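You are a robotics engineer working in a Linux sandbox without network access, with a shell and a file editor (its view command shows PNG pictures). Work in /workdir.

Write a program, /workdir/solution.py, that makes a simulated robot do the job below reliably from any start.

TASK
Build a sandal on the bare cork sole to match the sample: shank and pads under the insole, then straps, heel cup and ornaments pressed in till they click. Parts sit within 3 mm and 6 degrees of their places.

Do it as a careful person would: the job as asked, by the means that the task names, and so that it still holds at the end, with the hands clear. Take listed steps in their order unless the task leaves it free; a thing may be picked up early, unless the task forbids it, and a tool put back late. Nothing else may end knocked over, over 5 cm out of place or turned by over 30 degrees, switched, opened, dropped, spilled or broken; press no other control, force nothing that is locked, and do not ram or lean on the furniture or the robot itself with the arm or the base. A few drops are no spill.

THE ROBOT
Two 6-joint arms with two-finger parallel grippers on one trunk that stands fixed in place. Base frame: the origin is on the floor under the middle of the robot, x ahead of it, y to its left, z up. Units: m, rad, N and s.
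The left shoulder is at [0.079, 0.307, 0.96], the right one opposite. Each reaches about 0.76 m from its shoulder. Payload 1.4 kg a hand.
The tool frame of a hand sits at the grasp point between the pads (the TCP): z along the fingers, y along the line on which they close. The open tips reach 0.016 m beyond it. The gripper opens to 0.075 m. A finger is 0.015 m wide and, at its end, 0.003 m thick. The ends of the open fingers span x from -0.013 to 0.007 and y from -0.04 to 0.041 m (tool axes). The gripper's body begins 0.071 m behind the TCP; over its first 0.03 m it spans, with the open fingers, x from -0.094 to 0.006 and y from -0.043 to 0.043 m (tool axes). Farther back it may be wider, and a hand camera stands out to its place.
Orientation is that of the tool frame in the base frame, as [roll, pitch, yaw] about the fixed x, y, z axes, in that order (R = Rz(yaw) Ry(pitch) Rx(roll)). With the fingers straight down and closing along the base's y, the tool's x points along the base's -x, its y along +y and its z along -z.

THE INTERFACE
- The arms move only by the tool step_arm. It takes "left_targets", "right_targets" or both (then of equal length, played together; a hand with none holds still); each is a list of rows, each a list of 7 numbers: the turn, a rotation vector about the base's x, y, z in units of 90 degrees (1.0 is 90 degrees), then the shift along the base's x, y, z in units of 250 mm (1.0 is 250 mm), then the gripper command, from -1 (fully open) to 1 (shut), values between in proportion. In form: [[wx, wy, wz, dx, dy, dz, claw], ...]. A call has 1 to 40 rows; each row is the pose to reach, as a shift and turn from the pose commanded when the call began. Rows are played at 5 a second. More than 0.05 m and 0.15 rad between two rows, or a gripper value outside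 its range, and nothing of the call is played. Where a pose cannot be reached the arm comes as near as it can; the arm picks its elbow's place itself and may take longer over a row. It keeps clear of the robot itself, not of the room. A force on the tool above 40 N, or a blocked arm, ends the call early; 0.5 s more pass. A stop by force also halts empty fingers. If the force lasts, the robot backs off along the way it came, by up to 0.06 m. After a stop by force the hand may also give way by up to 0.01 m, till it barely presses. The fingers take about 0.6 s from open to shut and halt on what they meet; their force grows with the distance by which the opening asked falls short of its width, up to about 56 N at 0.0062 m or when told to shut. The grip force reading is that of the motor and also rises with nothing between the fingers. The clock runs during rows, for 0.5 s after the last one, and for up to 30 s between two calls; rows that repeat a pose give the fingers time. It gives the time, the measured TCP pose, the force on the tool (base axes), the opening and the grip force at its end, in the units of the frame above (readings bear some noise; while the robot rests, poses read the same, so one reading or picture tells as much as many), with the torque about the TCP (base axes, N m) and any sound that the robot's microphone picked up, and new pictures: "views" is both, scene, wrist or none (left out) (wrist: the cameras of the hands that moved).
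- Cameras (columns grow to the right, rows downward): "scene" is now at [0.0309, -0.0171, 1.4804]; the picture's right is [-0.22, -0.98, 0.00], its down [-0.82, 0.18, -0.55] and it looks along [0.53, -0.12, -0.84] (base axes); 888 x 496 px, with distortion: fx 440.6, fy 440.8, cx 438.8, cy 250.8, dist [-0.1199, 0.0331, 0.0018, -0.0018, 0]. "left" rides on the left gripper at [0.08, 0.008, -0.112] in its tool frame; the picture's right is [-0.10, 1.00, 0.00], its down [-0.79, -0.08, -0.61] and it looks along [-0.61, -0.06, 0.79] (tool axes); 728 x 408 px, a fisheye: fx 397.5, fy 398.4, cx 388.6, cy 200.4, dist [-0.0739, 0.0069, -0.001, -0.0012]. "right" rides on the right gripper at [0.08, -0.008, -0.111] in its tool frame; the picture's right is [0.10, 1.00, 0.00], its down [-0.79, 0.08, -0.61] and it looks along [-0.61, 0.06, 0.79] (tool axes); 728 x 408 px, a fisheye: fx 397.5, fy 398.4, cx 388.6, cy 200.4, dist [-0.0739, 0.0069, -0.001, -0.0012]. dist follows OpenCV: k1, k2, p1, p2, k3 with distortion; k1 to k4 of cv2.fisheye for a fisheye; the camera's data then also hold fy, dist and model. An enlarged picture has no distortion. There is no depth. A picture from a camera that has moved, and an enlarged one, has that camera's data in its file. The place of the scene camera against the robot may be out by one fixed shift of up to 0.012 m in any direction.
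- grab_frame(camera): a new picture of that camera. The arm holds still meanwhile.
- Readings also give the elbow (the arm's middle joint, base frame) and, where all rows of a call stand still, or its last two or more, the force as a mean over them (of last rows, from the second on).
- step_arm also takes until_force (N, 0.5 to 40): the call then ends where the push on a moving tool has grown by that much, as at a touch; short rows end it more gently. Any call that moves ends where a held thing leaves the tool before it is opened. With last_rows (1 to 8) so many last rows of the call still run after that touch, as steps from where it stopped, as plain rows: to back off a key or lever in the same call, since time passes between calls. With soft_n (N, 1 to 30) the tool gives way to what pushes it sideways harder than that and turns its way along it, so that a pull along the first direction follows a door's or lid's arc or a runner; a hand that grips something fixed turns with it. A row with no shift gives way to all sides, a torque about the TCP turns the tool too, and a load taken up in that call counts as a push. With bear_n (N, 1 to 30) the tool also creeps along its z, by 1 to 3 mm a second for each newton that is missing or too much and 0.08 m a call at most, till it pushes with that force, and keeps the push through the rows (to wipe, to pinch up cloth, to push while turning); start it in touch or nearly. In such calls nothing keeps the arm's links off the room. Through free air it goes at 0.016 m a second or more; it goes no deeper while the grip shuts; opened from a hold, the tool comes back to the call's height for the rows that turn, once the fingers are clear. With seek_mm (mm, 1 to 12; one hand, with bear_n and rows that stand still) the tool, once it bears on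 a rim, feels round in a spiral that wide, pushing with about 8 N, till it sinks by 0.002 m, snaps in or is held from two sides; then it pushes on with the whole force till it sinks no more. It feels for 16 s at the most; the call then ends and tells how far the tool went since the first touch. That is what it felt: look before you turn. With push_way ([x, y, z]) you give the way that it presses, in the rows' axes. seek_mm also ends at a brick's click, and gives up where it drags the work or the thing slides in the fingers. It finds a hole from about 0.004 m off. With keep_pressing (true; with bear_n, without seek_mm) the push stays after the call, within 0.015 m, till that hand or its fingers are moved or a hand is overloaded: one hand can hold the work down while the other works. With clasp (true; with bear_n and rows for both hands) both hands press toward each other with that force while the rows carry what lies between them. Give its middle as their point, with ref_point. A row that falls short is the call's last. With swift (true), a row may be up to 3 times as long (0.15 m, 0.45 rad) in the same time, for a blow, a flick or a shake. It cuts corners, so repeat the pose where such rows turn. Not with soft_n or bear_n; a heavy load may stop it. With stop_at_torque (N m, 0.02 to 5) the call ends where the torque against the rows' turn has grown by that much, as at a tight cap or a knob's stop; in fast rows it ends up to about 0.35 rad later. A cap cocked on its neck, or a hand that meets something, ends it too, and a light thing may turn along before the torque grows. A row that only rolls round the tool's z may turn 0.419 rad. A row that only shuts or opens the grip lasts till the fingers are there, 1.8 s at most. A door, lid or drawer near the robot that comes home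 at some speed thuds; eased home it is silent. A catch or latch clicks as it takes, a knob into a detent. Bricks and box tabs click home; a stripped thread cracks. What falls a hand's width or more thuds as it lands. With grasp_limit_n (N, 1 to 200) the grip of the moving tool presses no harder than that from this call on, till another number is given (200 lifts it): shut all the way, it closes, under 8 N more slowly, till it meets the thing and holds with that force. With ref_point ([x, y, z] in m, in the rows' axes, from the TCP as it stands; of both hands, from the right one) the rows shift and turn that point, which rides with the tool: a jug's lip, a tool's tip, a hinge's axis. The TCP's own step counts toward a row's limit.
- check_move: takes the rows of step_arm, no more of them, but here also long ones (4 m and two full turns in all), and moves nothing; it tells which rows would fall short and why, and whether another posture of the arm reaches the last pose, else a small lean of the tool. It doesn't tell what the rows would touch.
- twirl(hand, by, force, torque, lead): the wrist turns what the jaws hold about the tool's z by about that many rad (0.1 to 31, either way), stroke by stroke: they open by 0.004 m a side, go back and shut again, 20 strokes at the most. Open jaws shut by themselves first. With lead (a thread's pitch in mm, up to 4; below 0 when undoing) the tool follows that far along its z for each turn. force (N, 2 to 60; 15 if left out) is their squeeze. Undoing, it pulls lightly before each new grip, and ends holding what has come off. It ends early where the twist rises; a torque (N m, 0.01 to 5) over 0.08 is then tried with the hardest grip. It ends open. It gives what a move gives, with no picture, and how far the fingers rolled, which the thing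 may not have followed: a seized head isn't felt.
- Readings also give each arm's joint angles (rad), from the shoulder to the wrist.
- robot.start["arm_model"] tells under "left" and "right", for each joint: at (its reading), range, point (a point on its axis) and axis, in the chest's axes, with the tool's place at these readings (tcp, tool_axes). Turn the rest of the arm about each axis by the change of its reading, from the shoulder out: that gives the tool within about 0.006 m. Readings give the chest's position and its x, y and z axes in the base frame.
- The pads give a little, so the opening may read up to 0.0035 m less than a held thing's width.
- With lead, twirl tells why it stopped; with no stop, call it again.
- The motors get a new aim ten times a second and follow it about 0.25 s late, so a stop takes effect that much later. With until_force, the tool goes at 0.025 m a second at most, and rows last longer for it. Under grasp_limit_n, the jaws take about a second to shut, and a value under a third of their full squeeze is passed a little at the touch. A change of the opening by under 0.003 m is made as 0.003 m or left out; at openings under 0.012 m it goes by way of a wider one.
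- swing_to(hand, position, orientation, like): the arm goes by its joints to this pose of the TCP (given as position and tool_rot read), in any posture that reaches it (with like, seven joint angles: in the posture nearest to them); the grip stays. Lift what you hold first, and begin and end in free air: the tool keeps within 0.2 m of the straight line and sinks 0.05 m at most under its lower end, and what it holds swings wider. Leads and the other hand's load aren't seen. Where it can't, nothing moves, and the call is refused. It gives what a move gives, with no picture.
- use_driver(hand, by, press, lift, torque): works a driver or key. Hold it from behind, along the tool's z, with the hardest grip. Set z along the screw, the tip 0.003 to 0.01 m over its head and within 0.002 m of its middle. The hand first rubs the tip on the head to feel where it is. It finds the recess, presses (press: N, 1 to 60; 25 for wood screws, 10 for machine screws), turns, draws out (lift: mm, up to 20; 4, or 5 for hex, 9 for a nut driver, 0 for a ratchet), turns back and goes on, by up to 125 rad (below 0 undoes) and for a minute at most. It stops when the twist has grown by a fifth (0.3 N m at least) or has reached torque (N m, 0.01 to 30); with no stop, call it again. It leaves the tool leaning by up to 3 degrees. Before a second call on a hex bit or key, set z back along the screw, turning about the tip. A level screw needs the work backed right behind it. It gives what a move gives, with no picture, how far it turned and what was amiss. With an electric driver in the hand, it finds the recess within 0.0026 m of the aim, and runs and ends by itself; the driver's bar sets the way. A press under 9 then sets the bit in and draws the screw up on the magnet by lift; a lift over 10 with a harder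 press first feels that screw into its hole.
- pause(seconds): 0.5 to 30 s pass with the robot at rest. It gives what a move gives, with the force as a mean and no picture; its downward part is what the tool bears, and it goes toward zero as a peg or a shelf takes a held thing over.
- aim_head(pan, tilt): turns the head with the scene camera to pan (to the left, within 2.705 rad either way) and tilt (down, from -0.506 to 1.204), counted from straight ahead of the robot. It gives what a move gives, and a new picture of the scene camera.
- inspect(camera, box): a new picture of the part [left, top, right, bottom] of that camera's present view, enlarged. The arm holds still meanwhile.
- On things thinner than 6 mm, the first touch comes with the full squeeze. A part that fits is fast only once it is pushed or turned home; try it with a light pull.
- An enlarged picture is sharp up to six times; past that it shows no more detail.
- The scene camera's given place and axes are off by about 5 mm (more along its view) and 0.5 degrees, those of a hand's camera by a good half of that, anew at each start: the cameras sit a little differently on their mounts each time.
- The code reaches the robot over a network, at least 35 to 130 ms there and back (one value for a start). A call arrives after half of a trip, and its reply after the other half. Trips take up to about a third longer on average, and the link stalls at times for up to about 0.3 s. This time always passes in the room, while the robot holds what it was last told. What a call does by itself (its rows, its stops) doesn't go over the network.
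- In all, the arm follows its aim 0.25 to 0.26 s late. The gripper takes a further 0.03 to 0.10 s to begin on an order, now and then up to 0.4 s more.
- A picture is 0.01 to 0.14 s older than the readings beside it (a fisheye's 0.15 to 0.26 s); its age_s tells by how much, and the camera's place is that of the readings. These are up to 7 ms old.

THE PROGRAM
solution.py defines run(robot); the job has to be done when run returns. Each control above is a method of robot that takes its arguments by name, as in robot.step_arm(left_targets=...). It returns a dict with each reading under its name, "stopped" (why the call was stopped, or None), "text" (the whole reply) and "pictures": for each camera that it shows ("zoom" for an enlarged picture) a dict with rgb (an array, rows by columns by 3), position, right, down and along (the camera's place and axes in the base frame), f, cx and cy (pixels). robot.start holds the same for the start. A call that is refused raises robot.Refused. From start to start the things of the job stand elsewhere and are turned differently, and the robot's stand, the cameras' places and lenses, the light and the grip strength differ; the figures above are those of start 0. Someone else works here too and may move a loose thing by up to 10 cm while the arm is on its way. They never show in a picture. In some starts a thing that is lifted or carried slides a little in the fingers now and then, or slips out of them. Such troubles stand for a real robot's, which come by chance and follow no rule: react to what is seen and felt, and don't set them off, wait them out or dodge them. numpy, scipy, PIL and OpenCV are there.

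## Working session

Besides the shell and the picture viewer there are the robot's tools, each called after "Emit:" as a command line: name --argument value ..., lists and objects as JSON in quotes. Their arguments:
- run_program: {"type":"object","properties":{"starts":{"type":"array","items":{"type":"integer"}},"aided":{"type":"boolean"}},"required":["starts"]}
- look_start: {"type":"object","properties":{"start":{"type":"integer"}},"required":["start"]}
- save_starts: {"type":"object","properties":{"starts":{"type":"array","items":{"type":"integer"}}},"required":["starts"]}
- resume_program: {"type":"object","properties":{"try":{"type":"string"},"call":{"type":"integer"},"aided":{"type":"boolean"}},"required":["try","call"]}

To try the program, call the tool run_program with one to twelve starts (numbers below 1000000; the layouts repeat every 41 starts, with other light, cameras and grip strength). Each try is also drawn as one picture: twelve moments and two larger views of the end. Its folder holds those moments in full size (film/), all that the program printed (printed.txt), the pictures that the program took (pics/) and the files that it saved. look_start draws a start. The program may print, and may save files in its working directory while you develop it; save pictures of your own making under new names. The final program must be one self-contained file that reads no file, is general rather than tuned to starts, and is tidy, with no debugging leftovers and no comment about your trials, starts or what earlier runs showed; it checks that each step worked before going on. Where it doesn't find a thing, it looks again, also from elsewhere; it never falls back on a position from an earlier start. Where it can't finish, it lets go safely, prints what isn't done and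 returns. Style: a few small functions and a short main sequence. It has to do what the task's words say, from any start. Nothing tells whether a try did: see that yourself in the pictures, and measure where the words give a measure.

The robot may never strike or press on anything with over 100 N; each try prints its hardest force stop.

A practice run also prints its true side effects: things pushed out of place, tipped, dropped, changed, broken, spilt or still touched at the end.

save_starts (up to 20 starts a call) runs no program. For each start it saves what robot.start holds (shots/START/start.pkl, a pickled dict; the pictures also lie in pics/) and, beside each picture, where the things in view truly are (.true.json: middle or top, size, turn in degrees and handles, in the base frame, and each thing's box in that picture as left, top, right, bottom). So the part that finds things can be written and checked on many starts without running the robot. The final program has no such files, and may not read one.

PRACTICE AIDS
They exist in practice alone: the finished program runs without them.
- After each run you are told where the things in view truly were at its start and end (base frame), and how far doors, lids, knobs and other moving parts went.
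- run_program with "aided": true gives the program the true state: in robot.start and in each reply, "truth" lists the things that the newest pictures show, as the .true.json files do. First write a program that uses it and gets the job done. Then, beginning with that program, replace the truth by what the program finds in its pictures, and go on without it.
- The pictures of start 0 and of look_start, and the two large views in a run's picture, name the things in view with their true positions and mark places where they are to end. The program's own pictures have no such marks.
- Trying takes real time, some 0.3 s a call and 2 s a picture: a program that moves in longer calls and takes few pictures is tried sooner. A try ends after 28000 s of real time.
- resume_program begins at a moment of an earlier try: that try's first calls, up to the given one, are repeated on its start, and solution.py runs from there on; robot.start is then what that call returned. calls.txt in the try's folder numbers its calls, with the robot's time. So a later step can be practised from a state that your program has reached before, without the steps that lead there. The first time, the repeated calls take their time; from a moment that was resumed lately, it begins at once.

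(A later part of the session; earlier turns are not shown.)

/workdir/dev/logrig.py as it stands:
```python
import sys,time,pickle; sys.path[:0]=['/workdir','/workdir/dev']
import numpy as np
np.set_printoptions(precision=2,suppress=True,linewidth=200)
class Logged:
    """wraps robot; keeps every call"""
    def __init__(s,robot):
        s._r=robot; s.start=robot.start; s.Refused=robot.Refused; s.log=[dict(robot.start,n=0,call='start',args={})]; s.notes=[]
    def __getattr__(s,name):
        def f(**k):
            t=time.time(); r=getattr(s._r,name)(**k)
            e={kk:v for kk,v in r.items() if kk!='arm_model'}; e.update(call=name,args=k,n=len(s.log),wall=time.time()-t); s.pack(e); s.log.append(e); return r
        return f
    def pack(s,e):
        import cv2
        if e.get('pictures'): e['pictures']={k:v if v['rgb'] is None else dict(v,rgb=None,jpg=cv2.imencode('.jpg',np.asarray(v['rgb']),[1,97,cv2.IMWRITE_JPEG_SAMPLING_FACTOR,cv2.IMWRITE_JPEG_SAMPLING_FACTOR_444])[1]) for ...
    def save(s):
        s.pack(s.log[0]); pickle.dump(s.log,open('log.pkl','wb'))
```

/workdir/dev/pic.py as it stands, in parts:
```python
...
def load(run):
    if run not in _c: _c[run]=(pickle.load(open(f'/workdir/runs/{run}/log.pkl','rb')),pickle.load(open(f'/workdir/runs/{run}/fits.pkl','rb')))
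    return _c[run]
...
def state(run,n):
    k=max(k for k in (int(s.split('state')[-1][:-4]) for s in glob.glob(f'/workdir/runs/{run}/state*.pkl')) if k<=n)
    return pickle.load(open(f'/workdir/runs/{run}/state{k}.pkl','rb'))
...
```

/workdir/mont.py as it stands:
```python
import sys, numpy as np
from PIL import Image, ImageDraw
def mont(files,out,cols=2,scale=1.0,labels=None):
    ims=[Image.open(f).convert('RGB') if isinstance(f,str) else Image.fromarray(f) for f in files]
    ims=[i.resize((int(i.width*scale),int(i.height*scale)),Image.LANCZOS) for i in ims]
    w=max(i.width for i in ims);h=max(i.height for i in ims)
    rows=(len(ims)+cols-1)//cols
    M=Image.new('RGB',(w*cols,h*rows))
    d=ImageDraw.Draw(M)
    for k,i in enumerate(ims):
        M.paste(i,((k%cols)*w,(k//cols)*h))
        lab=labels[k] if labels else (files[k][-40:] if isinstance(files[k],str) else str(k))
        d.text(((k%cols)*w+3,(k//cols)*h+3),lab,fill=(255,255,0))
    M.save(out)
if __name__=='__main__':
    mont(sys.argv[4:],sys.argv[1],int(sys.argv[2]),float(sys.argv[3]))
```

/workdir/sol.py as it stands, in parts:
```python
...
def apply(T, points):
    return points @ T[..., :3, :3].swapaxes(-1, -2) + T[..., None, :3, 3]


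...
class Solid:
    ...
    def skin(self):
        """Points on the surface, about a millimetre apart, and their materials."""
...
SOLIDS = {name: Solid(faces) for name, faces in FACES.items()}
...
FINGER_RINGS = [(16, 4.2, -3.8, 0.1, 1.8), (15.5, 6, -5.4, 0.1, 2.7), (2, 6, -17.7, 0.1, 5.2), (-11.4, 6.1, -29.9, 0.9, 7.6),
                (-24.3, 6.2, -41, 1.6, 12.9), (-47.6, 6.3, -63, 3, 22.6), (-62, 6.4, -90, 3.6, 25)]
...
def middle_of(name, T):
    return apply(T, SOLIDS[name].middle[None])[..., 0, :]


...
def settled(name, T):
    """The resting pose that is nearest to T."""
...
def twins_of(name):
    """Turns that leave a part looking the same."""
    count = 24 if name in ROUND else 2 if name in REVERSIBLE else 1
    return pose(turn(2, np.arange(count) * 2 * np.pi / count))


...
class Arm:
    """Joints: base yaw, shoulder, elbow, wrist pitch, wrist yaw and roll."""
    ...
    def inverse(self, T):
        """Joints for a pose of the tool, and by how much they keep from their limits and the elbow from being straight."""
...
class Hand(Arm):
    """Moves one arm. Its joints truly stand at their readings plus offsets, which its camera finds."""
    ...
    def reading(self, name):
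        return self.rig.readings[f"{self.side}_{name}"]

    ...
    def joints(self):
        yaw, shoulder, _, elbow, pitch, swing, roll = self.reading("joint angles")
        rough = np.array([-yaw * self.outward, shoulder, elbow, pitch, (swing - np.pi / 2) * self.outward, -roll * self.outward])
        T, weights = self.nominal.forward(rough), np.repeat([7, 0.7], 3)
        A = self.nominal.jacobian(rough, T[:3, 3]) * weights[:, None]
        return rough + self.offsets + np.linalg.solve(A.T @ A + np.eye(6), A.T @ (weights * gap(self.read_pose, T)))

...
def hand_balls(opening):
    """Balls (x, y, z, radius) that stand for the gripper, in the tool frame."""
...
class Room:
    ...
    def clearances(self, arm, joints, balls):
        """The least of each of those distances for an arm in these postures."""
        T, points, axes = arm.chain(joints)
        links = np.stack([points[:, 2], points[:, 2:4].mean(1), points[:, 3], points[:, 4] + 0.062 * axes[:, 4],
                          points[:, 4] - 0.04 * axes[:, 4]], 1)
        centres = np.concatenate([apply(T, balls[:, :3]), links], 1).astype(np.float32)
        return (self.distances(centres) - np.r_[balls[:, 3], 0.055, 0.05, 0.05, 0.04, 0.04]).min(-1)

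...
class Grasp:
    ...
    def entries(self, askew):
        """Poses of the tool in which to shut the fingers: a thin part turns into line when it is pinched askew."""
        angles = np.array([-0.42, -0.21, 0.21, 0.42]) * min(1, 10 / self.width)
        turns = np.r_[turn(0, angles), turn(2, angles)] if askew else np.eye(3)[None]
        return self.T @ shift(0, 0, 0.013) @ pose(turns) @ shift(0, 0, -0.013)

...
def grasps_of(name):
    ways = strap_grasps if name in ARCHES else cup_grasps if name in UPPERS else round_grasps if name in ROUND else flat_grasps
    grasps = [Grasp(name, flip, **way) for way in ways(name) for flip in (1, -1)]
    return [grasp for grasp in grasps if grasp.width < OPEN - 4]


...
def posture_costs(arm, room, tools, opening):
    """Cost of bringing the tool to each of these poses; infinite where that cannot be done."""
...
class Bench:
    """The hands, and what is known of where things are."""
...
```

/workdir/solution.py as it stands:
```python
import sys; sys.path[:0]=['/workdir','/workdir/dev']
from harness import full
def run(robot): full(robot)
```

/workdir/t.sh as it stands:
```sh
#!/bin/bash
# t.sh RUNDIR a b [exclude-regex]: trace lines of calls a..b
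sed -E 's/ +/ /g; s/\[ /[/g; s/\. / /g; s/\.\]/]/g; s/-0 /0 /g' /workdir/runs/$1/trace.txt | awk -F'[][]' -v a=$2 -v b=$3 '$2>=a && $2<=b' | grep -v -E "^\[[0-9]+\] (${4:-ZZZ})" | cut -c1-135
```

```bash
cd /workdir && cat dev/show.py; ls runs/076_start99 | grep -E "f01[5-9]"; ls runs/076_start99/film runs/076_start99/pics | head -30; sed -n 150,172p runs/076_start99/calls.txt | cut -c1-200
```

```text
import sys; sys.path[:0]=['/workdir','/workdir/dev']
from pic import *
from mont import mont
def raw(run,n):
    L,F=load(run); return cv2.imdecode(L[n]['pictures']['zoom']['jpg'],1)
if __name__=='__main__':
    ims=[raw(*(lambda a:(a[0],int(a[1])))(s.split(':'))) for s in sys.argv[3:]]
    mont(ims,'/workdir/v/m.png',int(sys.argv[1]),float(sys.argv[2]))
f0153_part_shank.jpg
f0153_sole.jpg
f0155_heel_pad.jpg
f0157_heel_pad.jpg
f0177_insole.jpg
f0177_sole.jpg
f0179_heel_pad.jpg
f0179_insole.jpg
f0181_heel_pad.jpg
runs/076_start99/film:
00_0s.png
01_45s.png
02_90s.png
03_117s.png
04_147s.png
05_226s.png
06_285s.png
07_394s.png
08_492s.png
09_614s.png
10_832s.png
11_890s.png

runs/076_start99/pics:
000_left.json
000_left.png
000_right.json
000_right.png
000_scene.json
000_scene.png
008_scene.json
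008_scene.png
009_zoom.json
009_zoom.png
010_zoom.json
010_zoom.png
011_zoom.json
011_zoom.png
012_zoom.json
150 391.1 s step_arm
151 392.4 s step_arm
152 394.3 s step_arm
153 394.4 s inspect
154 399.6 s step_arm
155 399.7 s inspect
156 403.2 s step_arm
157 403.3 s inspect
158 406.6 s step_arm
159 408.5 s step_arm
160 410.5 s step_arm
161 412.1 s step_arm
162 413.2 s step_arm
163 414.8 s step_arm
164 416.2 s step_arm
165 417.6 s step_arm
166 418.9 s step_arm
167 420.3 s step_arm
168 421.6 s step_arm
169 423.0 s step_arm
170 426.6 s step_arm
171 427.6 s step_arm
172 428.7 s step_arm
```

```bash
cd /workdir && cat dev/harness.py dev/pic.py dev/res.py
```

```text
import sys,time,pickle,os; sys.path[:0]=['/workdir','/workdir/dev']
import sol
from sol import *
from logrig import Logged
np.set_printoptions(precision=1,suppress=True,linewidth=200)
U=np.array([1e3]*3+[57.3]*3)
class H:
    def __init__(s,robot):
        s.R=Logged(robot); s.out=open('trace.txt','w'); s.fits=[]; s.t0=time.time(); sol.trace=s.trace; s.bench=None; s.current=None
    def say(s,*a):
        with np.printoptions(precision=1,suppress=True): print(f'[{len(s.R.log)-1}]',*a,flush=True,file=s.out)
    def trace(s,what,*a):
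        if a and isinstance(a[0],Hand) and len(a)>3 and isinstance(a[3],Fit):
            hand,p,solid,fit,T=a[:5]; others=a[5] if len(a)>5 else ()
            o=Outline(p,solid,fit.T,others,700); im=(255*(p.rgb/255.)**.7).astype(np.uint8)
            if len(o.points):
                off,pw=o.measure(p,3)
                for x,u,b in zip(o.pixels,off,pw): cv2.circle(im,tuple((x*16).astype(int)),16,(0,255,0) if abs(u)<1.5 and b>.3 else (255,0,255),-1,cv2.LINE_AA,4)
            n=len(s.R.log)-1; cv2.imwrite(f'f{n:04d}_{what.replace(" ","_")}.jpg',im[...,::-1])
            s.fits.append((n,what,{k:v for k,v in p.__dict__.items() if k not in('rgb','blurs')},fit.T,T,hand.tool,hand.width)); pickle.dump(s.fits,open('fits.pkl','wb'))
            s.say(what,hand.side[0],f'q {fit.quality:.2f} n {fit.seen}',gap(fit.T,T)*U)
        elif what=='built': s.say('BUILT',*a,s.true_seat(a[0])); s.check(a[0])
        elif what in("touch","down","aim","pressed","unseated"): s.say(what,*a,s.true_seat(s.current,what not in ("pressed","unseated")))
        elif what=='gripped': s.current=a[0]; s.say(what,*a)
        else: s.say(what,*a)
    def true_seat(s,name,mouth=False):
        from tf import TRUE
        tr=s.truth()
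        if 'cork sole' not in tr: return ''
        k=[x for kk,x in tr.items() if kk.startswith(TRUE.get(name,name))]
        if not k: return ''
        S=lying('sole',0,*tr['cork sole']['centre'][:2],np.radians(tr['cork sole']['yaw']))
        return f"TRUE {((np.array(k[0]['centre'])-middle_of(name,S@SEATS[name]))*1e3-UP*DEPTHS[name]*mouth).round(1)} yaw {(k[0]['yaw']-tr['cork sole']['yaw']+90)%180-90} tilt {k[0]['tilt']}"
    def check(s,tag=''):
        b=s.bench; st=dict(table=b.table,poses=b.poses,built=b.built,correction=b.correction,strayed=b.strayed,hands=[{k:v for k,v in h.__dict__.items() if k!='rig'} for h in b.hands])
        n=len(s.R.log)-1; pickle.dump(st,open(f'state{n}.pkl','wb')); s.say('CHECKPOINT',tag,'t',b.rig.readings['time_s'],'wall',round(time.time()-s.t0))
    def restore(s,path):
        st=pickle.load(open(path,'rb')); b=s.bench=Bench.__new__(Bench); b.rig=Rig(s.R); b.hands=[]
        for d in st.pop('hands'):
            h=Hand.__new__(Hand); h.__dict__.update(dict(tried=[],failed=[],hold=None),**d); h.rig=b.rig; h.nominal=Arm(h.side); b.hands.append(h)
        b.strayed=set(); b.__dict__.update(st); return b
    def truth(s):
        d={}
        for e in s.R.log:
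            for t in e.get('truth') or []: d[t['name']]=t
        return d
    def compare(s):
        from tf import TRUE
        np.set_printoptions(precision=1)
        tr=s.truth(); out=[]
        for n,T in s.bench.poses.items():
            k=[x for kk,x in tr.items() if kk.startswith(TRUE.get(n,n))]
            if k: out.append(f"{n[:6]} {(middle_of(n,T)-k[0]['centre'])*1e3}")
        s.say(' '.join(out))

def full(robot):
    h=H(robot); B=sol.Bench
    def bench(r): h.bench=B(r); return h.bench
    sol.Bench=bench; cal=sol.calibrate
    def calibrate(b): cal(b); h.compare(); h.check('calibrated')
    sol.calibrate=calibrate
    try: sol.run(h.R)
    finally:
        for n in SEATS: h.say('END',n,h.true_seat(n))
        h.say('WALL',round(time.time()-h.t0),'MB',__import__('resource').getrusage(0).ru_maxrss//1024); h.R.save()
import sys,pickle,glob; sys.path[:0]=['/workdir','/workdir/dev']
from sol import *
np.set_printoptions(precision=3,suppress=True,linewidth=200)
_c={}
def load(run):
    if run not in _c: _c[run]=(pickle.load(open(f'/workdir/runs/{run}/log.pkl','rb')),pickle.load(open(f'/workdir/runs/{run}/fits.pkl','rb')))
    return _c[run]
def pic(run,n,what=None):
    L,F=load(run); f=[f for f in F if f[0]==n and (what is None or f[1]==what)][0]
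    p=Picture.__new__(Picture); p.__dict__.update(f[2]); p.blurs={}; p.rgb=cv2.imdecode(L[n]['pictures']['zoom']['jpg'],1)
    return p,f
def state(run,n):
    k=max(k for k in (int(s.split('state')[-1][:-4]) for s in glob.glob(f'/workdir/runs/{run}/state*.pkl')) if k<=n)
    return pickle.load(open(f'/workdir/runs/{run}/state{k}.pkl','rb'))
def draw(p,solid,T,others=(),crop=True,size=400):
    o=Outline(p,solid,T,others,700); im=(255*(p.rgb/255.)**.7).astype(np.uint8)
    px=p.pixels(apply(T,solid.points)); c=(px.min(0)+px.max(0))/2; r=np.ptp(px,axis=0).max()*.65; s=size/2/r
    im=cv2.warpAffine(im,np.array([[s,0,size/2-s*c[0]],[0,s,size/2-s*c[1]]]),(size,size),flags=cv2.INTER_CUBIC)
    if len(o.points):
        off,pw=o.measure(p,3)
        for x,u,b,pl in zip(o.pixels,off,pw,o.plain): cv2.circle(im,tuple((((x-c)*s+size/2)*16).astype(int)),16,(0,255,0) if abs(u)<1.5 and b>.3 else (0,128,255) if pl else (255,0,255),-1,cv2.LINE_AA,4)
    return im[...,::-1]
import sys
run,n=sys.argv[1:3]; body=sys.argv[3] if len(sys.argv)>3 else 'for name in loose(b): build(b,name); b.built+=(name,); b.poses.pop(name,None); h.trace("built",name)'
open('/workdir/solution.py','w').write(f'''import sys; sys.path[:0]=['/workdir','/workdir/dev']
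from harness import *
def run(robot):
    h=H(robot)
    try:
        b=h.restore('/workdir/runs/{run}/state{n}.pkl')
        {body}
    except Trouble as t: print('STOP',t)
    finally:
        for n in SEATS: h.say('END',n,h.true_seat(n))
        h.R.save()
''')
```

```bash
cd /workdir && python3 mont.py v/m.png 2 0.7 runs/076_start99/f0155_heel_pad.jpg runs/076_start99/f0157_heel_pad.jpg runs/076_start99/f0177_insole.jpg runs/076_start99/film/07_394s.png; ./t.sh 076_start99 100 135 | head -30; grep -n "heel p\|insole" runs/076_start99/trace.txt | head -12 | cut -c1-260
```

```text
[106] instep strap r q 0.58 n 359 [6.5 -2.5 -0.6 -0.4 -0.2 1.3]
[106] toe strap r q 0.99 n 225 [1.7 2.3 -1.7 -0.7 -0.4 -0.4]
[106] small stud r q 0.00 n 0 [0 0 0 0 0 0]
[106] large stud r q 0.70 n 377 [4.4 -0.9 0 -1.1 -1.1 -0.6]
[106] scan [26.5 2.4 74 ] {}
[108] wide strap r q 0.93 n 107 [1.8 0.4 -0.2 -0.2 0 -2.1]
[108] instep strap r q 0.88 n 252 [4 -1 -0.8 -0.5 0.4 -0.6]
[108] toe strap r q 0.83 n 454 [-1.9 0.4 -3.8 0.1 0.3 -0.1]
[108] small stud r q 0.95 n 362 [-0.4 1.6 -0.4 0 0 -0.1]
[108] large stud r q 0.80 n 413 [-2.6 -0.8 -0.2 -3 -2.6 -1.3]
[108] scan [26.5 -16 74 ] {}
[111] sole l q 0.93 n 295 [-0.5 -0.5 -3.4 0.1 0.3 -0.1]
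[111] insole l q 0.96 n 470 [0 -0.2 1.9 -0.5 0.1 -0.2]
[111] scan [26.5 20.8 74 ] {}
[114] sign l q 0.53 n 371 [1.1 -0.7 0.2 -1.2 0.2 -0.8]
[114] toe strap l q 0.82 n 101 [2.3 -1.4 -0.6 0 0.4 -1.5]
[114] small stud l q 0.88 n 366 [3.5 -2 -0.6 0 0 0 ]
[114] large stud l q 0.00 n 0 [0 0 0 0 0 0]
[114] scan [46.5 2.4 74 ] {}
[119] stand r q 0.94 n 372 [3.1 0.7 1.3 0 0 0.2]
[119] sign r q 0.58 n 500 [0.4 -1.8 1.3 -0.3 0.3 -0.6]
[119] toe strap r q 0.97 n 249 [1.2 -0.7 -0.6 0.1 0.4 1 ]
[119] small stud r q 0.56 n 381 [3 -1.2 -0.2 0 0 0 ]
[119] buckle r q 0.76 n 277 [0 -1.6 -0.2 0 0 0.3]
[119] scan [46.5 -16 74 ] {}
[122] wide strap r q 0.77 n 326 [-1.6 -1.4 -1 -0.3 0.9 1.9]
[122] instep strap r q 0.83 n 414 [-3.7 0.3 0.4 0 0.4 0.3]
[122] scan [26.5 -34.4 74 ] {}
[126] sole l q 0.79 n 354 [4.9 0.3 -2.9 -0.3 0.2 0.1]
[126] sample l q 0.83 n 186 [-0.2 0.2 -2.1 -0.1 0 0 ]
14:[60] sole [ 0.3 -0.9  0. ] sample [-3.5 -1.7 -0.6] insole [-2.5 -3.1  0. ] forefo [-3.2 -4.   0.5] shank [-196.9 -440.9    0. ] block [-196.9 -440.9    0. ] stand [-3.1 -0.9  0. ] wide s [-4.4  0.  -0. ] heel c [-5.6  0.   1.3] instep [-3.8  0.1 -0. ] toe s
50:[85] insole l q 0.94 n 473 [-2.1  2.   1.9 -0.5  0.1  0.7]
52:[85] scan [26.5 20.8 74. ] {'heel pad': array([173., 298., 744.])}
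72:[111] insole l q 0.96 n 470 [-0.  -0.2  1.9 -0.5  0.1 -0.2]
91:[129] insole l q 0.87 n 492 [-0.8  3.   3.7 -0.1 -0.  -0. ]
92:[129] heel pad l q 0.84 n 496 [-1.3 -1.4 -3.   0.1 -0.1  0.4]
113:[155] heel pad l q 0.89 n 491 [-1.2  3.  -2.5 -0.1  0.1  1.4]
114:[157] heel pad l q 0.88 n 498 [-0.2 -0.7  3.4  0.3  0.1 -0.8]
115:[160] felt heel pad [0.7 0.2 0.3] [0.9, -1.0, 3.5]
122:[170] gripped heel pad 0.0 35.700000097981246 17.9
123:[170] TROUBLE the fingers missed the heel pad
125:[177] insole l q 0.89 n 484 [-7.1  4.   3.5 -0.1  0.3 -0.6]
```

View /workdir/v/m.png

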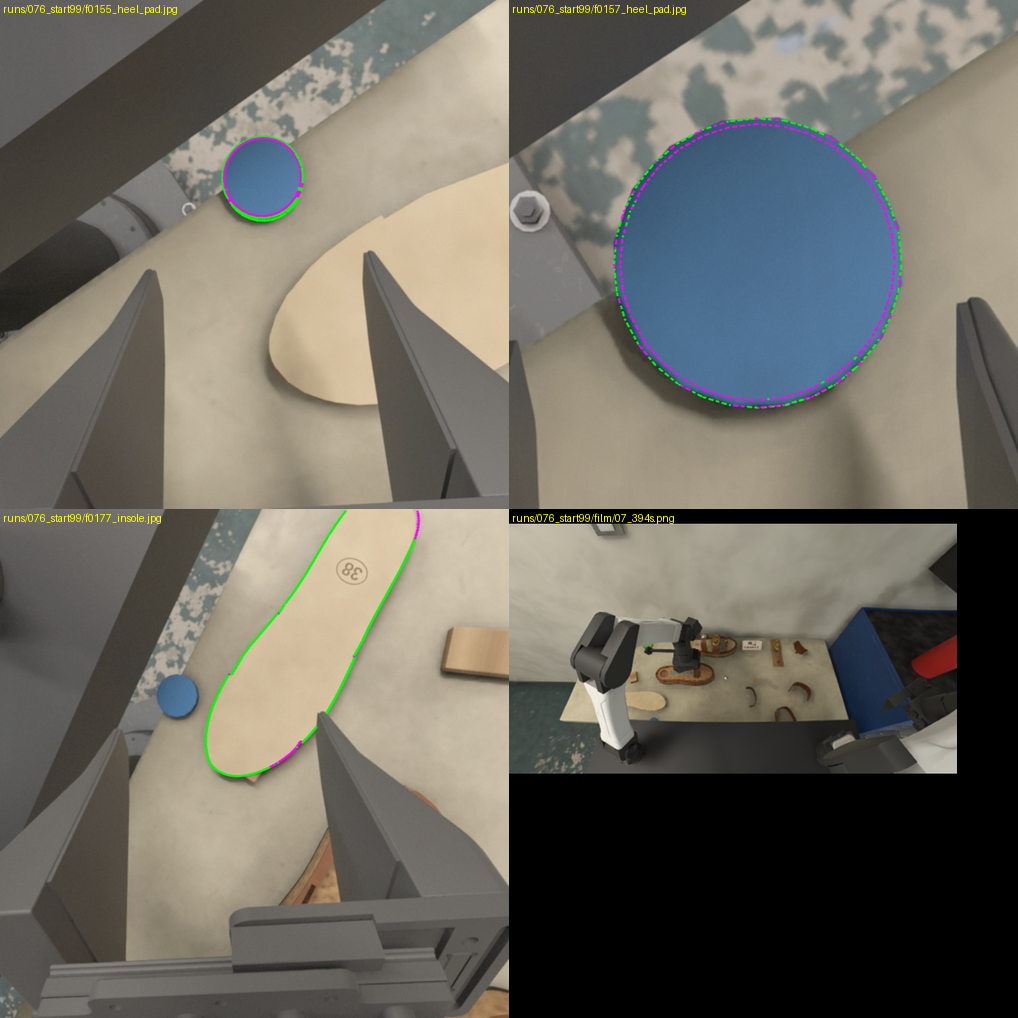

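```bash
cd /workdir && cat > dev/dbg99.py <<'E'
from pic import *
run='076_start99'
L,F=load(run); st=state(run,153)
hd=st['hands'][0]
class R: pass
def hand_at(n):
    h=Hand.__new__(Hand); h.__dict__.update(hd); h.nominal=Arm('left'); r=R(); r.readings={}
    for e in L[:n+1]: r.readings.update({k:v for k,v in e.items() if k.startswith('left_')})
    h.rig=r; return h
tr={}
for e in L[:158]:
    for t in e.get('truth') or []: tr[t['name']]=t
for k in tr:
    if 'insole' in k or 'heel p' in k or 'rest' in k: print(k,tr[k]['centre'],tr[k]['yaw'],tr[k].get('size'))
print([ (t['name'],t['centre']) for t in L[0].get('truth') if 'pad' in t['name']])
print('belief',middle_of('insole',st['poses']['insole']),st['poses']['rest'][:3,3], st['table'])
for n in range(158,172):
    h=hand_at(n); T=h.tool
    b=hand_balls(round(h.width)); c=apply(T,b[:,:3]); sk=apply(st['poses']['insole'],SOLIDS['insole'].skin[0])
    d=np.linalg.norm(c[:,None]-sk[None],axis=2).min(1)-b[:,3]
    print(n,T[:3,3],T[:3,2].round(2),T[:3,0].round(2),'w',round(h.width,1),'f',h.reading('ft_force'),'d',(d.min()*1e3).round(1),(b[d.argmin()]*1e3).round(),L[n].get('stopped'), 'j',h.joints.round(2))
print(L[163]['text'][:600])
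print(FINGER_RINGS)
E
cd dev && python3 dbg99.py
```

```text
heel pad [0.179, 0.298, 0.744] -18.0 [0.036, 0.036, 0.009]
leather insole [0.263, 0.375, 0.756] 177.0 [0.079, 0.235, 0.004]
insole rest [0.263, 0.376, 0.747] -93.0 [0.22, 0.03, 0.014]
[('heel pad', [0.179, 0.298, 0.744]), ('forefoot pad', [0.543, 0.408, 0.744])]
belief [0.258 0.377 0.756] [0.26  0.372 0.74 ] [[ 0.165 -0.484]
 [ 0.585  0.716]]
158 [0.191 0.287 0.787] [-0.5   0.27 -0.82] [-0.73  0.38  0.57] w 0.0 f [-1.3, 0.4, 0.5] d 20.6 [-27.   4.  -8.   1.] None j [-0.28  0.68  2.15  0.91  0.12  0.16]
159 [0.174 0.296 0.775] [-0.52  0.28 -0.81] [-0.71  0.38  0.59] w 0.0 f [-0.3, 0.7, -0.7] d 9.0 [-92.  28. -54.   2.] None j [-0.27  0.7   2.22  0.83  0.13  0.18]
160 [0.176 0.297 0.769] [-0.52  0.28 -0.81] [-0.71  0.38  0.59] w 0.0 f [0.9, -1.0, 3.5] d 4.9 [-41.   5. -24.   2.] None j [-0.27  0.73  2.21  0.82  0.13  0.19]
161 [0.177 0.297 0.774] [-0.5   0.27 -0.82] [-0.72  0.39  0.57] w 0.0 f [-0.3, -0.8, -0.5] d 10.9 [-37.   4. -20.   2.] None j [-0.27  0.69  2.22  0.82  0.13  0.19]
162 [0.177 0.297 0.774] [-0.5   0.27 -0.82] [-0.72  0.39  0.57] w 45.9 f [-0.5, -0.5, 0.2] d 7.0 [-27.  27.  -8.   1.] None j [-0.27  0.69  2.22  0.82  0.13  0.19]
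163 [0.176 0.297 0.769] [-0.51  0.29 -0.81] [-0.71  0.38  0.59] w 45.9 f [0.7, -0.8, 3.3] d 1.4 [-30.  27. -12.   1.] None j [-0.27  0.73  2.21  0.81  0.14  0.18]
164 [0.175 0.297 0.769] [-0.52  0.28 -0.81] [-0.71  0.38  0.59] w 45.9 f [1.3, -0.9, 4.7] d 1.4 [-30.  27. -12.   1.] None j [-0.27  0.73  2.22  0.81  0.14  0.18]
165 [0.174 0.298 0.769] [-0.52  0.28 -0.81] [-0.71  0.38  0.59] w 45.9 f [2.0, -1.7, 5.8] d 1.5 [-30.  27. -12.   1.] None j [-0.27  0.73  2.22  0.82  0.14  0.18]
166 [0.173 0.299 0.769] [-0.52  0.29 -0.8 ] [-0.71  0.38  0.59] w 45.9 f [2.0, -1.0, 6.7] d 1.9 [-30.  27. -12.   1.] None j [-0.27  0.73  2.22  0.82  0.14  0.18]
167 [0.173 0.299 0.769] [-0.52  0.29 -0.8 ] [-0.71  0.38  0.6 ] w 45.9 f [1.0, -0.4, 5.6] d 2.3 [-30.  27. -12.   1.] None j [-0.27  0.73  2.22  0.82  0.14  0.18]
168 [0.172 0.299 0.769] [-0.52  0.29 -0.8 ] [-0.71  0.38  0.6 ] w 45.9 f [0.8, -1.3, 6.7] d 2.2 [-92.  39. -54.   2.] None j [-0.27  0.73  2.22  0.82  0.14  0.18]
169 [0.172 0.299 0.77 ] [-0.53  0.29 -0.8 ] [-0.7   0.38  0.6 ] w 45.9 f [0.4, 0.0, 6.1] d 1.7 [-92.  39. -54.   2.] None j [-0.27  0.73  2.22  0.82  0.14  0.19]
170 [0.172 0.301 0.77 ] [-0.53  0.29 -0.8 ] [-0.7   0.38  0.6 ] w 0.0 f [1.3, -0.5, 6.6] d 2.4 [-92.  28. -54.   2.] None j [-0.27  0.73  2.22  0.82  0.15  0.19]
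171 [0.172 0.301 0.77 ] [-0.53  0.29 -0.8 ] [-0.7   0.38  0.6 ] w 0.0 f [-0.4, 0.0, 5.7] d 2.3 [-92.  28. -54.   2.] None j [-0.26  0.73  2.22  0.82  0.15  0.19]
time_s: 414.8
left_position: [0.1896, 0.3029, 0.7776]
left_tool_rot: [-3.11, -0.7, 2.524]
left_ft_force: [0.7, -0.8, 3.3]
left_moment: [-0.02, -0.27, -0.02]
left_width: 0.0459
left_finger_force: 0.1
left_joint angles: [0.293, 0.714, 0.0, 2.208, 0.902, 1.749, -0.251]
left_elbow: [0.2449, 0.2441, 1.1602]
right_position: [0.1194, -0.4144, 1.0332]
right_tool_rot: [3.126, 0.216, 2.0]
right_ft_force: [-0.3, -0.1, 0.1]
right_moment: [0.03, 0.04, -0.01]
right_width: 0.0749
right_finger_force: 0.1
right_joint angles: [-1.115, -0.539, 0.0, 1.983, 1.48, 1.56, 0.026]
right_elbow: [0.009, -0.1959, 1.187]
l
[(16, 4.2, -3.8, 0.1, 1.8), (15.5, 6, -5.4, 0.1, 2.7), (2, 6, -17.7, 0.1, 5.2), (-11.4, 6.1, -29.9, 0.9, 7.6), (-24.3, 6.2, -41, 1.6, 12.9), (-47.6, 6.3, -63, 3, 22.6), (-62, 6.4, -90, 3.6, 25)]
```

```bash
cd /workdir && for d in runs/*_start17 runs/*_start58; do echo $d; grep -A12 "BUILT shank" $d/trace.txt 2>/dev/null | grep -E "felt|grasp|gripped|TROUBLE" | head -6 | cut -c1-120; done; sed -n 1,60p src/20_models.py
```

```text
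runs/013_start17
runs/059_start17
[136] felt heel pad [ 0.3 -0.1 -0.8] [-0.1, -0.1, 3.0]
[139] at grasp [ 0.8 -0.3 -0.3  0.5 -4.9 -1.2]
[140] gripped heel pad 34.0 35.700000097981246 15.8
runs/063_start58


# ---------------------------------------------------------------- the things, measured in mm

TOP, FLOOR, TAB, STUD_PIN, BUCKLE_PIN = 34.0, 31.1, 9.5, 5.6, 3.9
OUTLINE = curve(np.array([
    (-0.7, -127.8), (-17.9, -122.3), (-26.6, -115.2), (-33.3, -104.1), (-37.2, -87.1), (-39.5, -59.7),
    (-41.7, -30.8), (-45.9, -1.4), (-48.9, 26.0), (-48.6, 48.6), (-44.4, 71.7), (-37.4, 91.2), (-27.2, 107.4),
    (-15.2, 119.1), (-3.3, 125.3), (8.7, 127.0), (18.4, 125.1), (28.0, 118.5), (37.1, 106.7), (44.6, 89.0),
    (48.3, 68.9), (49.0, 44.9), (45.8, 20.4), (40.3, -9.2), (37.3, -34.7), (37.0, -63.7), (35.6, -88.6),
    (31.9, -104.3), (25.2, -115.3), (16.5, -122.4), (-0.7, -127.8)]), 91)[:-1]
SLOTS = {"heel cup": (-0.78, -82.0, 32.23, 10), "instep strap": (-2.0, -22.5, 34.94, 20),
         "wide strap": (-1.6, 29.7, 41.95, 28), "toe strap": (2.39, 73.8, 39.95, 12)}
POCKETS = {"shank": (oblong(14, 90), -1.62, -17.57, 6), "heel pad": (circle(17.85, n=32), -0.61, -90.86, 9),
           "forefoot pad": (oblong(52, 30, r=12), 0.38, 53.74, 9)}
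PADS = {"heel pad": BLUE, "forefoot pad": GREEN}
ARCHES = {
    "toe strap": [(40.0, 9.5), (38.9, 16.3), (35.6, 22.1), (29.9, 27.0), (21.6, 30.7), (11.6, 33.1), (0, 34.0)],
    "wide strap": [(42.0, 9.5), (40.8, 23.1), (37.6, 33.5), (32.2, 41.7), (24.2, 47.5), (13.7, 50.6), (0, 51.8)],
    "instep strap": [(35.0, 9.5), (34.3, 29.3), (32.0, 46.4), (28.1, 59.8), (25.6, 64.7), (22.5, 68.6),
                     (18.7, 71.2), (14.2, 72.9), (0, 74.0)]}
STITCHES = {"toe strap": (24, 4.44), "wide strap": (31, 4.37), "instep strap": (37, 4.22)}
CUP_MIDDLE = 24
CUP_WALL = [(32.7, 46.9, 27.7), (31.9, 37.1, 37.0), (30.5, 27.8, 43.7), (28.0, 19.4, 48.6), (23.3, 11.6, 52.6),
            (16.2, 5.1, 55.4), (7.4, 1.3, 56.9), (0, -0.1, 57.3)]


def mirrored(half):
    half = np.array(half, float)
    other = half[-2::-1].copy()
    other[:, 0] *= -1
    return np.r_[half, other]


def inset(by, from_slots):
    """The sole's outline drawn in by so much, with a notch where a slot comes near."""
    line = OUTLINE + by * loop_normals(OUTLINE)
    for x, y, half, width in SLOTS.values():
        ends = y + np.array([-1, 1]) * (width / 2 + 3 + from_slots)
        for side, end in itertools.product((-1, 1), ends):
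            after = np.roll(line, -1, 0)
            i = np.flatnonzero(((line[:, 1] > end) != (after[:, 1] > end)) & (line[:, 0] * side > 0))[0]
            cuts = [line[i] + (after[i] - line[i]) * (end + d - line[i, 1]) / (after[i, 1] - line[i, 1])
                    for d in (0.01 * side, -0.01 * side)]
            if abs(cuts[0][0] - x) > half - 2 - from_slots:
                line = np.insert(line, i + 1, cuts, axis=0)
        beside = (line[:, 1] > ends[0]) & (line[:, 1] < ends[1])
        line[beside, 0] = x + np.clip(line[beside, 0] - x, 2 + from_slots - half, half - 2 - from_slots)
    return line


def sole_faces():
    slots = [oblong(10.8, 3.8, -0.75, -122.4)]
    slots += [oblong(3.8, width + 0.8, x + side * half, y) for x, y, half, width in SLOTS.values() for side in (-1, 1)]
    pockets = [(shape * (1 + 1.15 / np.ptp(shape, axis=0)) + [x, y], FLOOR - depth)
               for shape, x, y, depth in POCKETS.values()]
    recess = inset(8.6, 0)
    faces = prism(OUTLINE, 0, 5.1, BLACK, False) + prism(OUTLINE, 5.1, 31, CORK, False)
    faces += prism(OUTLINE, 31, TOP, LEATHER, False) + flat(OUTLINE, TOP, LEATHER, [recess] + slots)
    faces += pit(recess, FLOOR, TOP, SHADE) + flat(recess, FLOOR, CORK, [shape for shape, _ in pockets])
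```

```bash
cd /workdir && cat src/85_fit.py
```

```text
# ---------------------------------------------------------------- fitting the parts

DEPTHS = {**dict.fromkeys(SEATS, TAB), **{name: pocket[3] for name, pocket in POCKETS.items()}, "insole": TOP - FLOOR, **PINS}
SEARCH = [(0, 0), (0, 0), (1.3, 0), (-1.3, 0), (0, 0), (2.6, 0), (-2.6, 0), (0, 1.2), (0, -1.2), (0, 0), (3.9, 0), (-3.9, 0)]
RANGE_DOUBTS = {"insole": 0.0007, "shank": 0.002}
FORCES = (12, 19, 24, 28, 32, 35)
SHOULDER, WRIST_JOINTS = np.array([0, 1, 0, 0, 0, 0]), np.array([0, 0, 0, 1, 1, 1])


def look_at_seat(bench, hand, name):
    T = bench.poses["sole"] @ SEATS[name]
    around = np.array(list(itertools.product((-0.05, 0.05), (-0.05, 0.05), (0.005,))))
    return hand.look(np.r_[apply(T, np.r_[around, few(SOLIDS[name].points)]), hand.tool[None, :3, 3]])


def sight_seat(bench, hand, picture, name):
    """Measures the sole in a picture, unless the held part hides it, and gives the pose in which the part belongs."""
    T, solid, others = bench.poses["sole"], bench.solid("sole"), bench.in_view(hand, "sole")
    prior = belief(T, T @ SEATS[name], [0.004, 0.004, 0.002, 0.01, 0.01, 0.02])
    fit = best_fit((Fit([(picture, others)], solid, T, prior, reaches(picture, T @ SEATS[name], first),
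                        swung(picture, solid, T, reach, others[-2:]), 1500)
                    for reach, first in ((0.01, 4), (0.003, 8), (0.02, 4))), 0.8)
    trace("sole", hand, picture, solid, fit, T, others)
    if fit.quality > 0.45:
        bench.poses["sole"] = fit.T
    elif fit.seen > 60:
        bench.strayed.add("sole")
        raise Trouble("the sole is not where it was")
    if name not in CARRIERS:
        return bench.poses["sole"] @ SEATS[name]
    T, solid = bench.poses["sole"] @ SEATS[CARRIERS[name]], CLOSE_UP[CARRIERS[name]]
    others.append((sandal(tuple(part for part in bench.built if part != CARRIERS[name])), bench.poses["sole"]))
    fit = Fit([(picture, others)], solid, T, [0.0004] * 3 + [0.015, 0.005, 0.01], reaches(picture, T, 2))
    trace("carrier", hand, picture, solid, fit, T, others)
    return fit.T @ inv(SEATS[CARRIERS[name]]) @ SEATS[name]


def sight_held(bench, hand):
    """Measures the held part and its seat in one picture."""
    picture = look_at_seat(bench, hand, hand.held)
    check_hold(bench, hand, picture)
    return sight_seat(bench, hand, picture, hand.held)


def span_of(name):
    return 0 if name in ROUND else 0.007 if name == "buckle" else 0.8 * SOLIDS[name].high[:2].max()


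def miss_of(name, off):
    """The farthest sideways shift of a part's mating points, for this gap between two poses."""
    return np.hypot(*off[:2]) + span_of(name) * abs(off[5])


def mouth_of(hand, seat_pose):
    """The pose at which the held part, or else the fingertips, come down on the rim of its place."""
    below = max(0, -apply(inv(hand.hold), tips(hand.width))[:, 2].min())
    return raised(seat_pose, DEPTHS[hand.held] * MM + below)


def line_up(bench, hand, twin, aside):
    """Aims the held part with the wrist, so that the shoulder alone will lower it into its place.
    Gives the pose at the mouth of that, and the turn of the joints for each metre of rise."""
    name = hand.held
    for tries in range(12):
        mouth = shift(aside) @ mouth_of(hand, sight_held(bench, hand) @ twin)
        joints, T = hand.joints, hand.tool @ hand.hold
        J, off = hand.jacobian(joints, T[:3, 3]), gap(mouth, T)
        weights = np.array([1, 1, 1, 0.01, 0.01, span_of(name) + 0.005])
        step = np.linalg.lstsq(J * (SHOULDER + WRIST_JOINTS) * weights[:, None], off * weights, rcond=None)[0]
        tilt, miss = np.hypot(*(off - J @ step)[3:5]), miss_of(name, off - J[:, 1] * off[2] / J[2, 1])
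        trace("aim", off * [1e3, 1e3, 1e3, 57, 57, 57], f"miss {miss * 1e3:.1f} tilt {tilt * 57:.1f}")
        ready = -off[2] < 8 * MM and tilt * (span_of(name) + 0.03) < (1.2 + 0.15 * tries) * MM
        if ready and miss < (0.6 + 0.1 * tries) * MM:
            return mouth, SHOULDER / J[2, 1]
        if ready and -step[1] * J[2, 1] > 1.5 * MM and -off[2] > 1 * MM:
            hand.go(joints + step * WRIST_JOINTS)
        else:
            hand.go(hand.inverse(mouth @ inv(hand.hold))[0] + SHOULDER * 4.5 * MM / J[2, 1], pace=0.01)
    raise Trouble(f"the {name} cannot be lined up")


def set_in(bench, hand, twin):
    """Lowers the held part into the mouth of its place. While it lands beside that, tries along and across the line of sight."""
    name = hand.held
    bench.travel(hand, hand.inverse(raised(mouth_of(hand, bench.poses["sole"] @ SEATS[name] @ twin), 0.012) @ inv(hand.hold))[0])
    sight, higher = unit((hand.tool @ hand.hold - hand.tool @ hand.mount)[:3, 3] * [1, 1, 0]), 0
    for tries, (along, across) in enumerate(SEARCH):
        aside = (along * sight + across * np.cross(UP, sight)) * MM * (name not in INLAYS)
        mouth, rise = line_up(bench, hand, twin, aside + higher * UP)
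        level_with = hand.joints + rise * gap(mouth, hand.tool @ hand.hold)[2]
        hand.go(level_with - 3.5 * MM * rise, pace=0.002, free=False)
        if name not in INLAYS:
            trace("landed", gap(hand.tool @ hand.hold, mouth) * [1e3, 1e3, 1e3, 57, 57, 57])
            hand.push(raised(mouth, -0.002) @ inv(hand.hold), mouth[:3, 3], -5 * UP)
        mouth = mouth_of(hand, sight_seat(bench, hand, look_at_seat(bench, hand, name), name) @ twin)
        off = gap(mouth, hand.tool @ hand.hold)
        trace("down", -off * [1e3, 1e3, 1e3, 57, 57, 57])
        if off[2] > (3 if name in STUDS else min(1.6, 0.35 * DEPTHS[name])) * MM or name in INLAYS and miss_of(name, off) < (0.9 + 0.1 * tries) * MM:
            return mouth
        higher = np.clip(-off[2] - 0.5 * MM, 0, 4 * MM)
        hand.push(hand.tool, mouth[:3, 3], 0 * UP, 1)
        hand.go(level_with + (4.5 * MM + higher) * rise, pace=0.004)
    raise Trouble(f"the {name} does not go in")


def bear_down(hand, tool, point, forces):
    """Presses on a point, harder and harder until there is a click."""
    before = len(hand.rig.clicks)
    for force in forces:
        hand.push(tool, point, -force * UP, 3)
        trace("pressed", force, gap(hand.tool, tool) * [1e3, 1e3, 1e3, 57, 57, 57], hand.reading("ft_force"), sum(hand.rig.clicks[before:]))
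        if hand.rig.clicked(before):
            break
    hand.push(tool, point, -2 * UP, 3)


def tipped(name, T):
    """Poses of an inlay that has caught on one side of its hollow."""
    rise = DEPTHS[name] * MM / 2
    for way, by in itertools.product(T[:3, :3].T[0] @ turn(2, np.arange(8) * np.pi / 4), (0.002, 0.008)):
        slope = 3 * rise / np.ptp(apply(T, SOLIDS[name].points) @ way)
        yield nudged(T, np.r_[by * way + rise * UP, slope * np.cross(way, UP)])


def corky(picture, things):
    """Whether the top of the first of these things looks more like the cork of the second than like itself."""
    pixels = np.mgrid[:picture.size[0]:8, :picture.size[1]:8].reshape(2, -1).T
    depths, faces = zip(*(solid.hit(inv(picture.T) @ T, (pixels - picture.centre) / picture.f) for solid, T in things))
    tones, casts = picture.read(pixels[None], 1.5)[0], []
    for k, (solid, _) in enumerate(things[:2]):
        shown = (np.argmin(depths, 0) == k) & (faces[k] >= 0) & (solid.normal[faces[k], 2] > 0.9)
        if shown.sum() < 10:
            return False
        casts.append(np.median((tones - TONES[solid.material[faces[k]]])[shown], 0))
    way = (TONES[CORK] - TONES[things[0][0].material[0]]) * [0, 1, 1]
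    return (casts[0] - casts[1]) @ way > 0.7 * way @ way


def sight_part(bench, hand, name, guess, twin, favour):
    """Measures a part that was left in its place, with some favour for its being seated: gives its pose and its seat.
    Its range from the camera is in some doubt."""
    guess, picture = inv(bench.poses["sole"]) @ guess, look_at_seat(bench, hand, name)
    bench.poses[name] = bench.poses["sole"] @ SEATS[name]
    seat_pose, solid, others = sight_seat(bench, hand, picture, name) @ twin, SOLIDS[name], bench.in_view(hand, name)

    def fitted(T, spread):
        prior = belief(T, T, spread * np.r_[1, 1, 1, 1 / solid.high[[1, 0]], 1 / solid.radius])
        return Fit([(picture, others)], solid, T, prior, reaches(picture, T, 2.5))

    fit = fitted(seat_pose, 0.0005)
    if fit.quality < (0.95 if name == "shank" else 0.85):
        guesses = [seat_pose, bench.poses["sole"] @ guess, *(tipped(name, seat_pose) if name in INLAYS else ())]
        trace("home", fit.quality)
        fit = max(fit, *(fitted(T, 0.002) for T in guesses), key=lambda f: f.quality + favour * (f is fit))
    trace("part " + name, hand, picture, solid, fit, seat_pose, others)
    things = [(solid, raised(fit.T, 0.001)), (bench.solid("sole"), bench.poses["sole"]), others[-1]]
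    if doubtful(name, fit, 0.5) or name in POCKETS and corky(picture, things):
        raise Trouble(f"the {name} is not at its place")
    ray, doubt = unit(fit.T[:3, 3] - picture.T[:3, 3]), RANGE_DOUBTS.get(name, 0.005)
    bench.poses[name] = shift(ray * np.clip((seat_pose - fit.T)[:3, 3] @ ray, -doubt, doubt)) @ fit.T
    return bench.poses[name], seat_pose


def fingertip_at(bench, hand, name, point, edge):
    """The best pose of the closed hand for pressing down on a point, so many mm toward the lower edge of its end."""
    turns = [turn(2, yaw) @ turn(1, np.pi + lean) for yaw in np.radians(range(0, 360, 15)) for lean in np.radians(range(-45, 46, 5))]
    tools = np.array([pose(R, point - R @ [-edge * MM * np.clip(5 * R[2, 0], -1, 1), 0, 17.2 * MM]) for R in turns])
    costs = posture_costs(hand, bench.room(name), raised(tools, 0.012), 0) + 2 * np.abs(tools[:, 2, 0])
    costs += 0.5 * np.abs(hand.inverse(tools)[0] - hand.joints).max(1)
    if np.isinf(costs.min()):
        raise Trouble("there is no room for a fingertip")
    return tools[costs.argmin()]


def press_home(bench, hand, name):
    """Presses on the top of a part with the closed fingertips."""
    point = top_of(name, bench.poses["sole"] @ SEATS[name])
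    tool, hand.opening = shift(-point) @ fingertip_at(bench, hand, name, point, 4.5), 0
    bench.travel(hand, hand.inverse(shift(point + 0.014 * UP) @ tool)[0])
    point = top_of(name, sight_seat(bench, hand, look_at_seat(bench, hand, name), name))
    tool = shift(point) @ tool
    hand.reach(raised(tool, 0.006))
    trace("over", gap(hand.tool, tool) * 1e3, tool[2, :3])
    hand.reach(raised(tool, -0.002), free=False)
    bear_down(hand, tool, point, FORCES)
    hand.reach(raised(tool, 0.01), raised(tool, 0.025))


def stroke(bench, hand, name, T, seat_pose):
    """Presses on an inlay with the closed fingertips, where it lies farthest from its place, and draws it toward that."""
    high, off = SOLIDS[name].high, gap(seat_pose, T) * [1, 1, 1, 1, 1, name not in ROUND]
    spots = np.outer((0, -0.65, 0.65), high * (unit(T[2, :3] * [1, 1, 0]) if name in PADS else (0, 1, 0))) @ T[:3, :3].T
    ways = off[:3] + np.cross(off[3:], spots) + 0.01 * T[:3, 2] * [1, 1, 0]
    best = np.argmax(np.linalg.norm(ways * [1, 1, name in PADS], axis=1) * (1.15, 1, 1))
    top, way = top_of(name, T) + spots[best], ways[best] * [1, 1, 0] * (2.5 if name == "shank" else 1)
    back, tool = hand.joints, fingertip_at(bench, hand, name, top, 7.7)
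    hand.grip(0)
    hand.reach(raised(tool, 0.02), raised(tool, 0.006))
    hand.reach(raised(tool, -0.003), free=False)
    hand.push(hand.tool, top, -7 * UP)
    start = hand.tool
    for drag in np.arange(1, 9.1, 0.5):
        hand.push(shift(way) @ start, top, drag * unit(way) - 7 * UP, 1)
        trace("stroke", round(drag, 1), best, way * 1e3, (hand.tool - start)[:3, 3] * 1e3, hand.reading("ft_force"))
        if (hand.tool - start)[:3, 3] @ unit(way) > np.linalg.norm(way) + (1.5 + 0.6 * drag) * MM:
            break
    hand.push(hand.tool, top, -9 * UP)
    hand.push(hand.tool, top, 0 * UP, 1)
    hand.go(hand.inverse(raised(hand.tool, 0.012))[0], back, pace=0.02)


def coax(bench, hand, name, T, twin, slack=0.0):
    """Strokes an inlay that was left at T until it lies down in its hollow."""
    for tries in range(9):
        if tries:
            stroke(bench, hand, name, T, seat_pose)
        T, seat_pose = sight_part(bench, hand, name, T, twin, 0.03 if name == "shank" else 0.08 + 0.03 * tries * (name in ROUND))
        trace("unseated", unseated(name, T, seat_pose) * 1e3)
        if unseated(name, T, seat_pose) < (1.8 + 0.1 * tries * (name != "shank")) * MM + slack:
            return
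    raise Trouble(f"the {name} does not sit right")


def fit_in(bench, hand, twin):
    """Puts the held part into its place, and sees that it sits there and, unless it is an inlay, has clicked."""
    name, before = hand.held, len(bench.rig.clicks)
    mouth = set_in(bench, hand, twin)
    if name in INLAYS:
        return coax(bench, hand, name, let_go(hand), twin)
    if name in UPPERS and not bench.rig.clicked(before):
        hand.grip(0, grasp_limit_n=30 if name in ARCHES else 45)
        middle = mouth @ seat(0, CUP_MIDDLE if name == "heel cup" else 0, 0)
        bear_down(hand, raised(mouth, -DEPTHS[name] * MM) @ inv(hand.hold), middle[:3, 3], FORCES[:5])
    T = let_go(hand)
    for tries in range(4):
        if not bench.rig.clicked(before):
            T, seat_pose = sight_part(bench, hand, name, T, twin, 0.08 + 0.03 * tries * (name in ROUND))
            trace("unseated", unseated(name, T, seat_pose) * 1e3)
            if unseated(name, T, seat_pose) > 0.008 or name == "heel cup":
                break
            press_home(bench, hand, name)
    if not bench.rig.clicked(before):
        raise Trouble(f"the {name} does not sit right")


def install(bench, name):
    """Takes a part to its place, by way of the table if it has to be turned or handed over."""
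    plan = Plan(bench.hands, name, bench.poses[name], bench.poses["sole"] @ SEATS[name], bench.room(name))
    for _ in range(5):
        hand = pick(bench, name, plan)
        goal, seated = plan.goal(hand, hand.grasp, inv(hand.hold))
        if seated:
            return fit_in(bench, hand, inv(plan.seats[0]) @ goal)
        put_down(bench, hand, goal)
    raise Trouble(f"the {name} cannot be brought to its place")
```

```bash
cd /workdir && cat >> dev/dbg99.py <<'E'
print('-----')
b=Bench.__new__(Bench); b.table=st['table']; b.poses=dict(st['poses']); b.built=st['built']
h=hand_at(157); b.hands=[h]
T=[f for f in F if f[0]==157][0][3]; print('pad',T[:3,3])
room=b.room('heel pad'); name='heel pad'
out=[]
for askew in (0,1):
  for g in grasps_of(name):
    tools=(settled(name,T)@twins_of(name)[:,None]@g.entries(askew)).reshape(-1,4,4)
    op=min(OPEN,g.opening+8*askew)
    c=posture_costs(h,room,tools,op)
    j=h.inverse(tools)[0]; cl=room.clearances(h,j,hand_balls(op))
    for k in np.argsort(c)[:2]:
        if np.isfinite(c[k]): out.append((round(c[k],1),askew,(cl[:,k]*1e3).round(1),tools[k,:3,2].round(2),tools[k,:3,0].round(2),op))
for o in sorted(out,key=lambda o:o[0])[:12]: print(o)
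print(len(twins_of(name)))
E
cd dev && python3 dbg99.py | sed -n '/-----/,$p'; grep -n "plate" /workdir/src/*.py | head; grep -h "robot's body" -r /workdir/runs/076_start99/printed.txt | head -3
```

```text
-----
pad [0.171 0.299 0.741]
(np.float64(48.2), 0, array([-2.8, -1.9,  3.3]), array([-0.5 ,  0.27, -0.82]), array([-0.72,  0.39,  0.57]), 46)
(np.float64(48.3), 1, array([-2.8, -0.6,  2.3]), array([-0.5 ,  0.27, -0.82]), array([-0.69,  0.44,  0.57]), 54)
(np.float64(49.2), 0, array([-3. , -1.9,  3.3]), array([-0.49, -0.3 , -0.82]), array([-0.7 , -0.43,  0.57]), 46)
(np.float64(49.3), 1, array([-3. , -1.9,  2.3]), array([-0.49, -0.3 , -0.82]), array([-0.67, -0.48,  0.57]), 54)
(np.float64(54.1), 0, array([-4. , -3.2,  1.7]), array([-0.47,  0.44, -0.77]), array([-0.56,  0.53,  0.64]), 46)
24
/workdir/src/40_find.py:116:    sums = cv2.matchTemplate(np.exp(-(off / 0.06) ** 2).astype(np.float32), weights.astype(np.float32), cv2.TM_CCORR)
/workdir/src/60_plan.py:26:    """Distances to the things on the table, to the wall, to the furniture beside the table and to the robot's plate."""
/workdir/src/60_plan.py:50:        plate = np.hypot(np.maximum(x - 0.16, 0), np.maximum(np.abs(z - 0.84) - 0.045, 0)) - 0.002
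/workdir/src/60_plan.py:51:        return np.array([things, np.min([beside, self.table[1, 0] - x, plate], 0), z - TABLE_Z])
```

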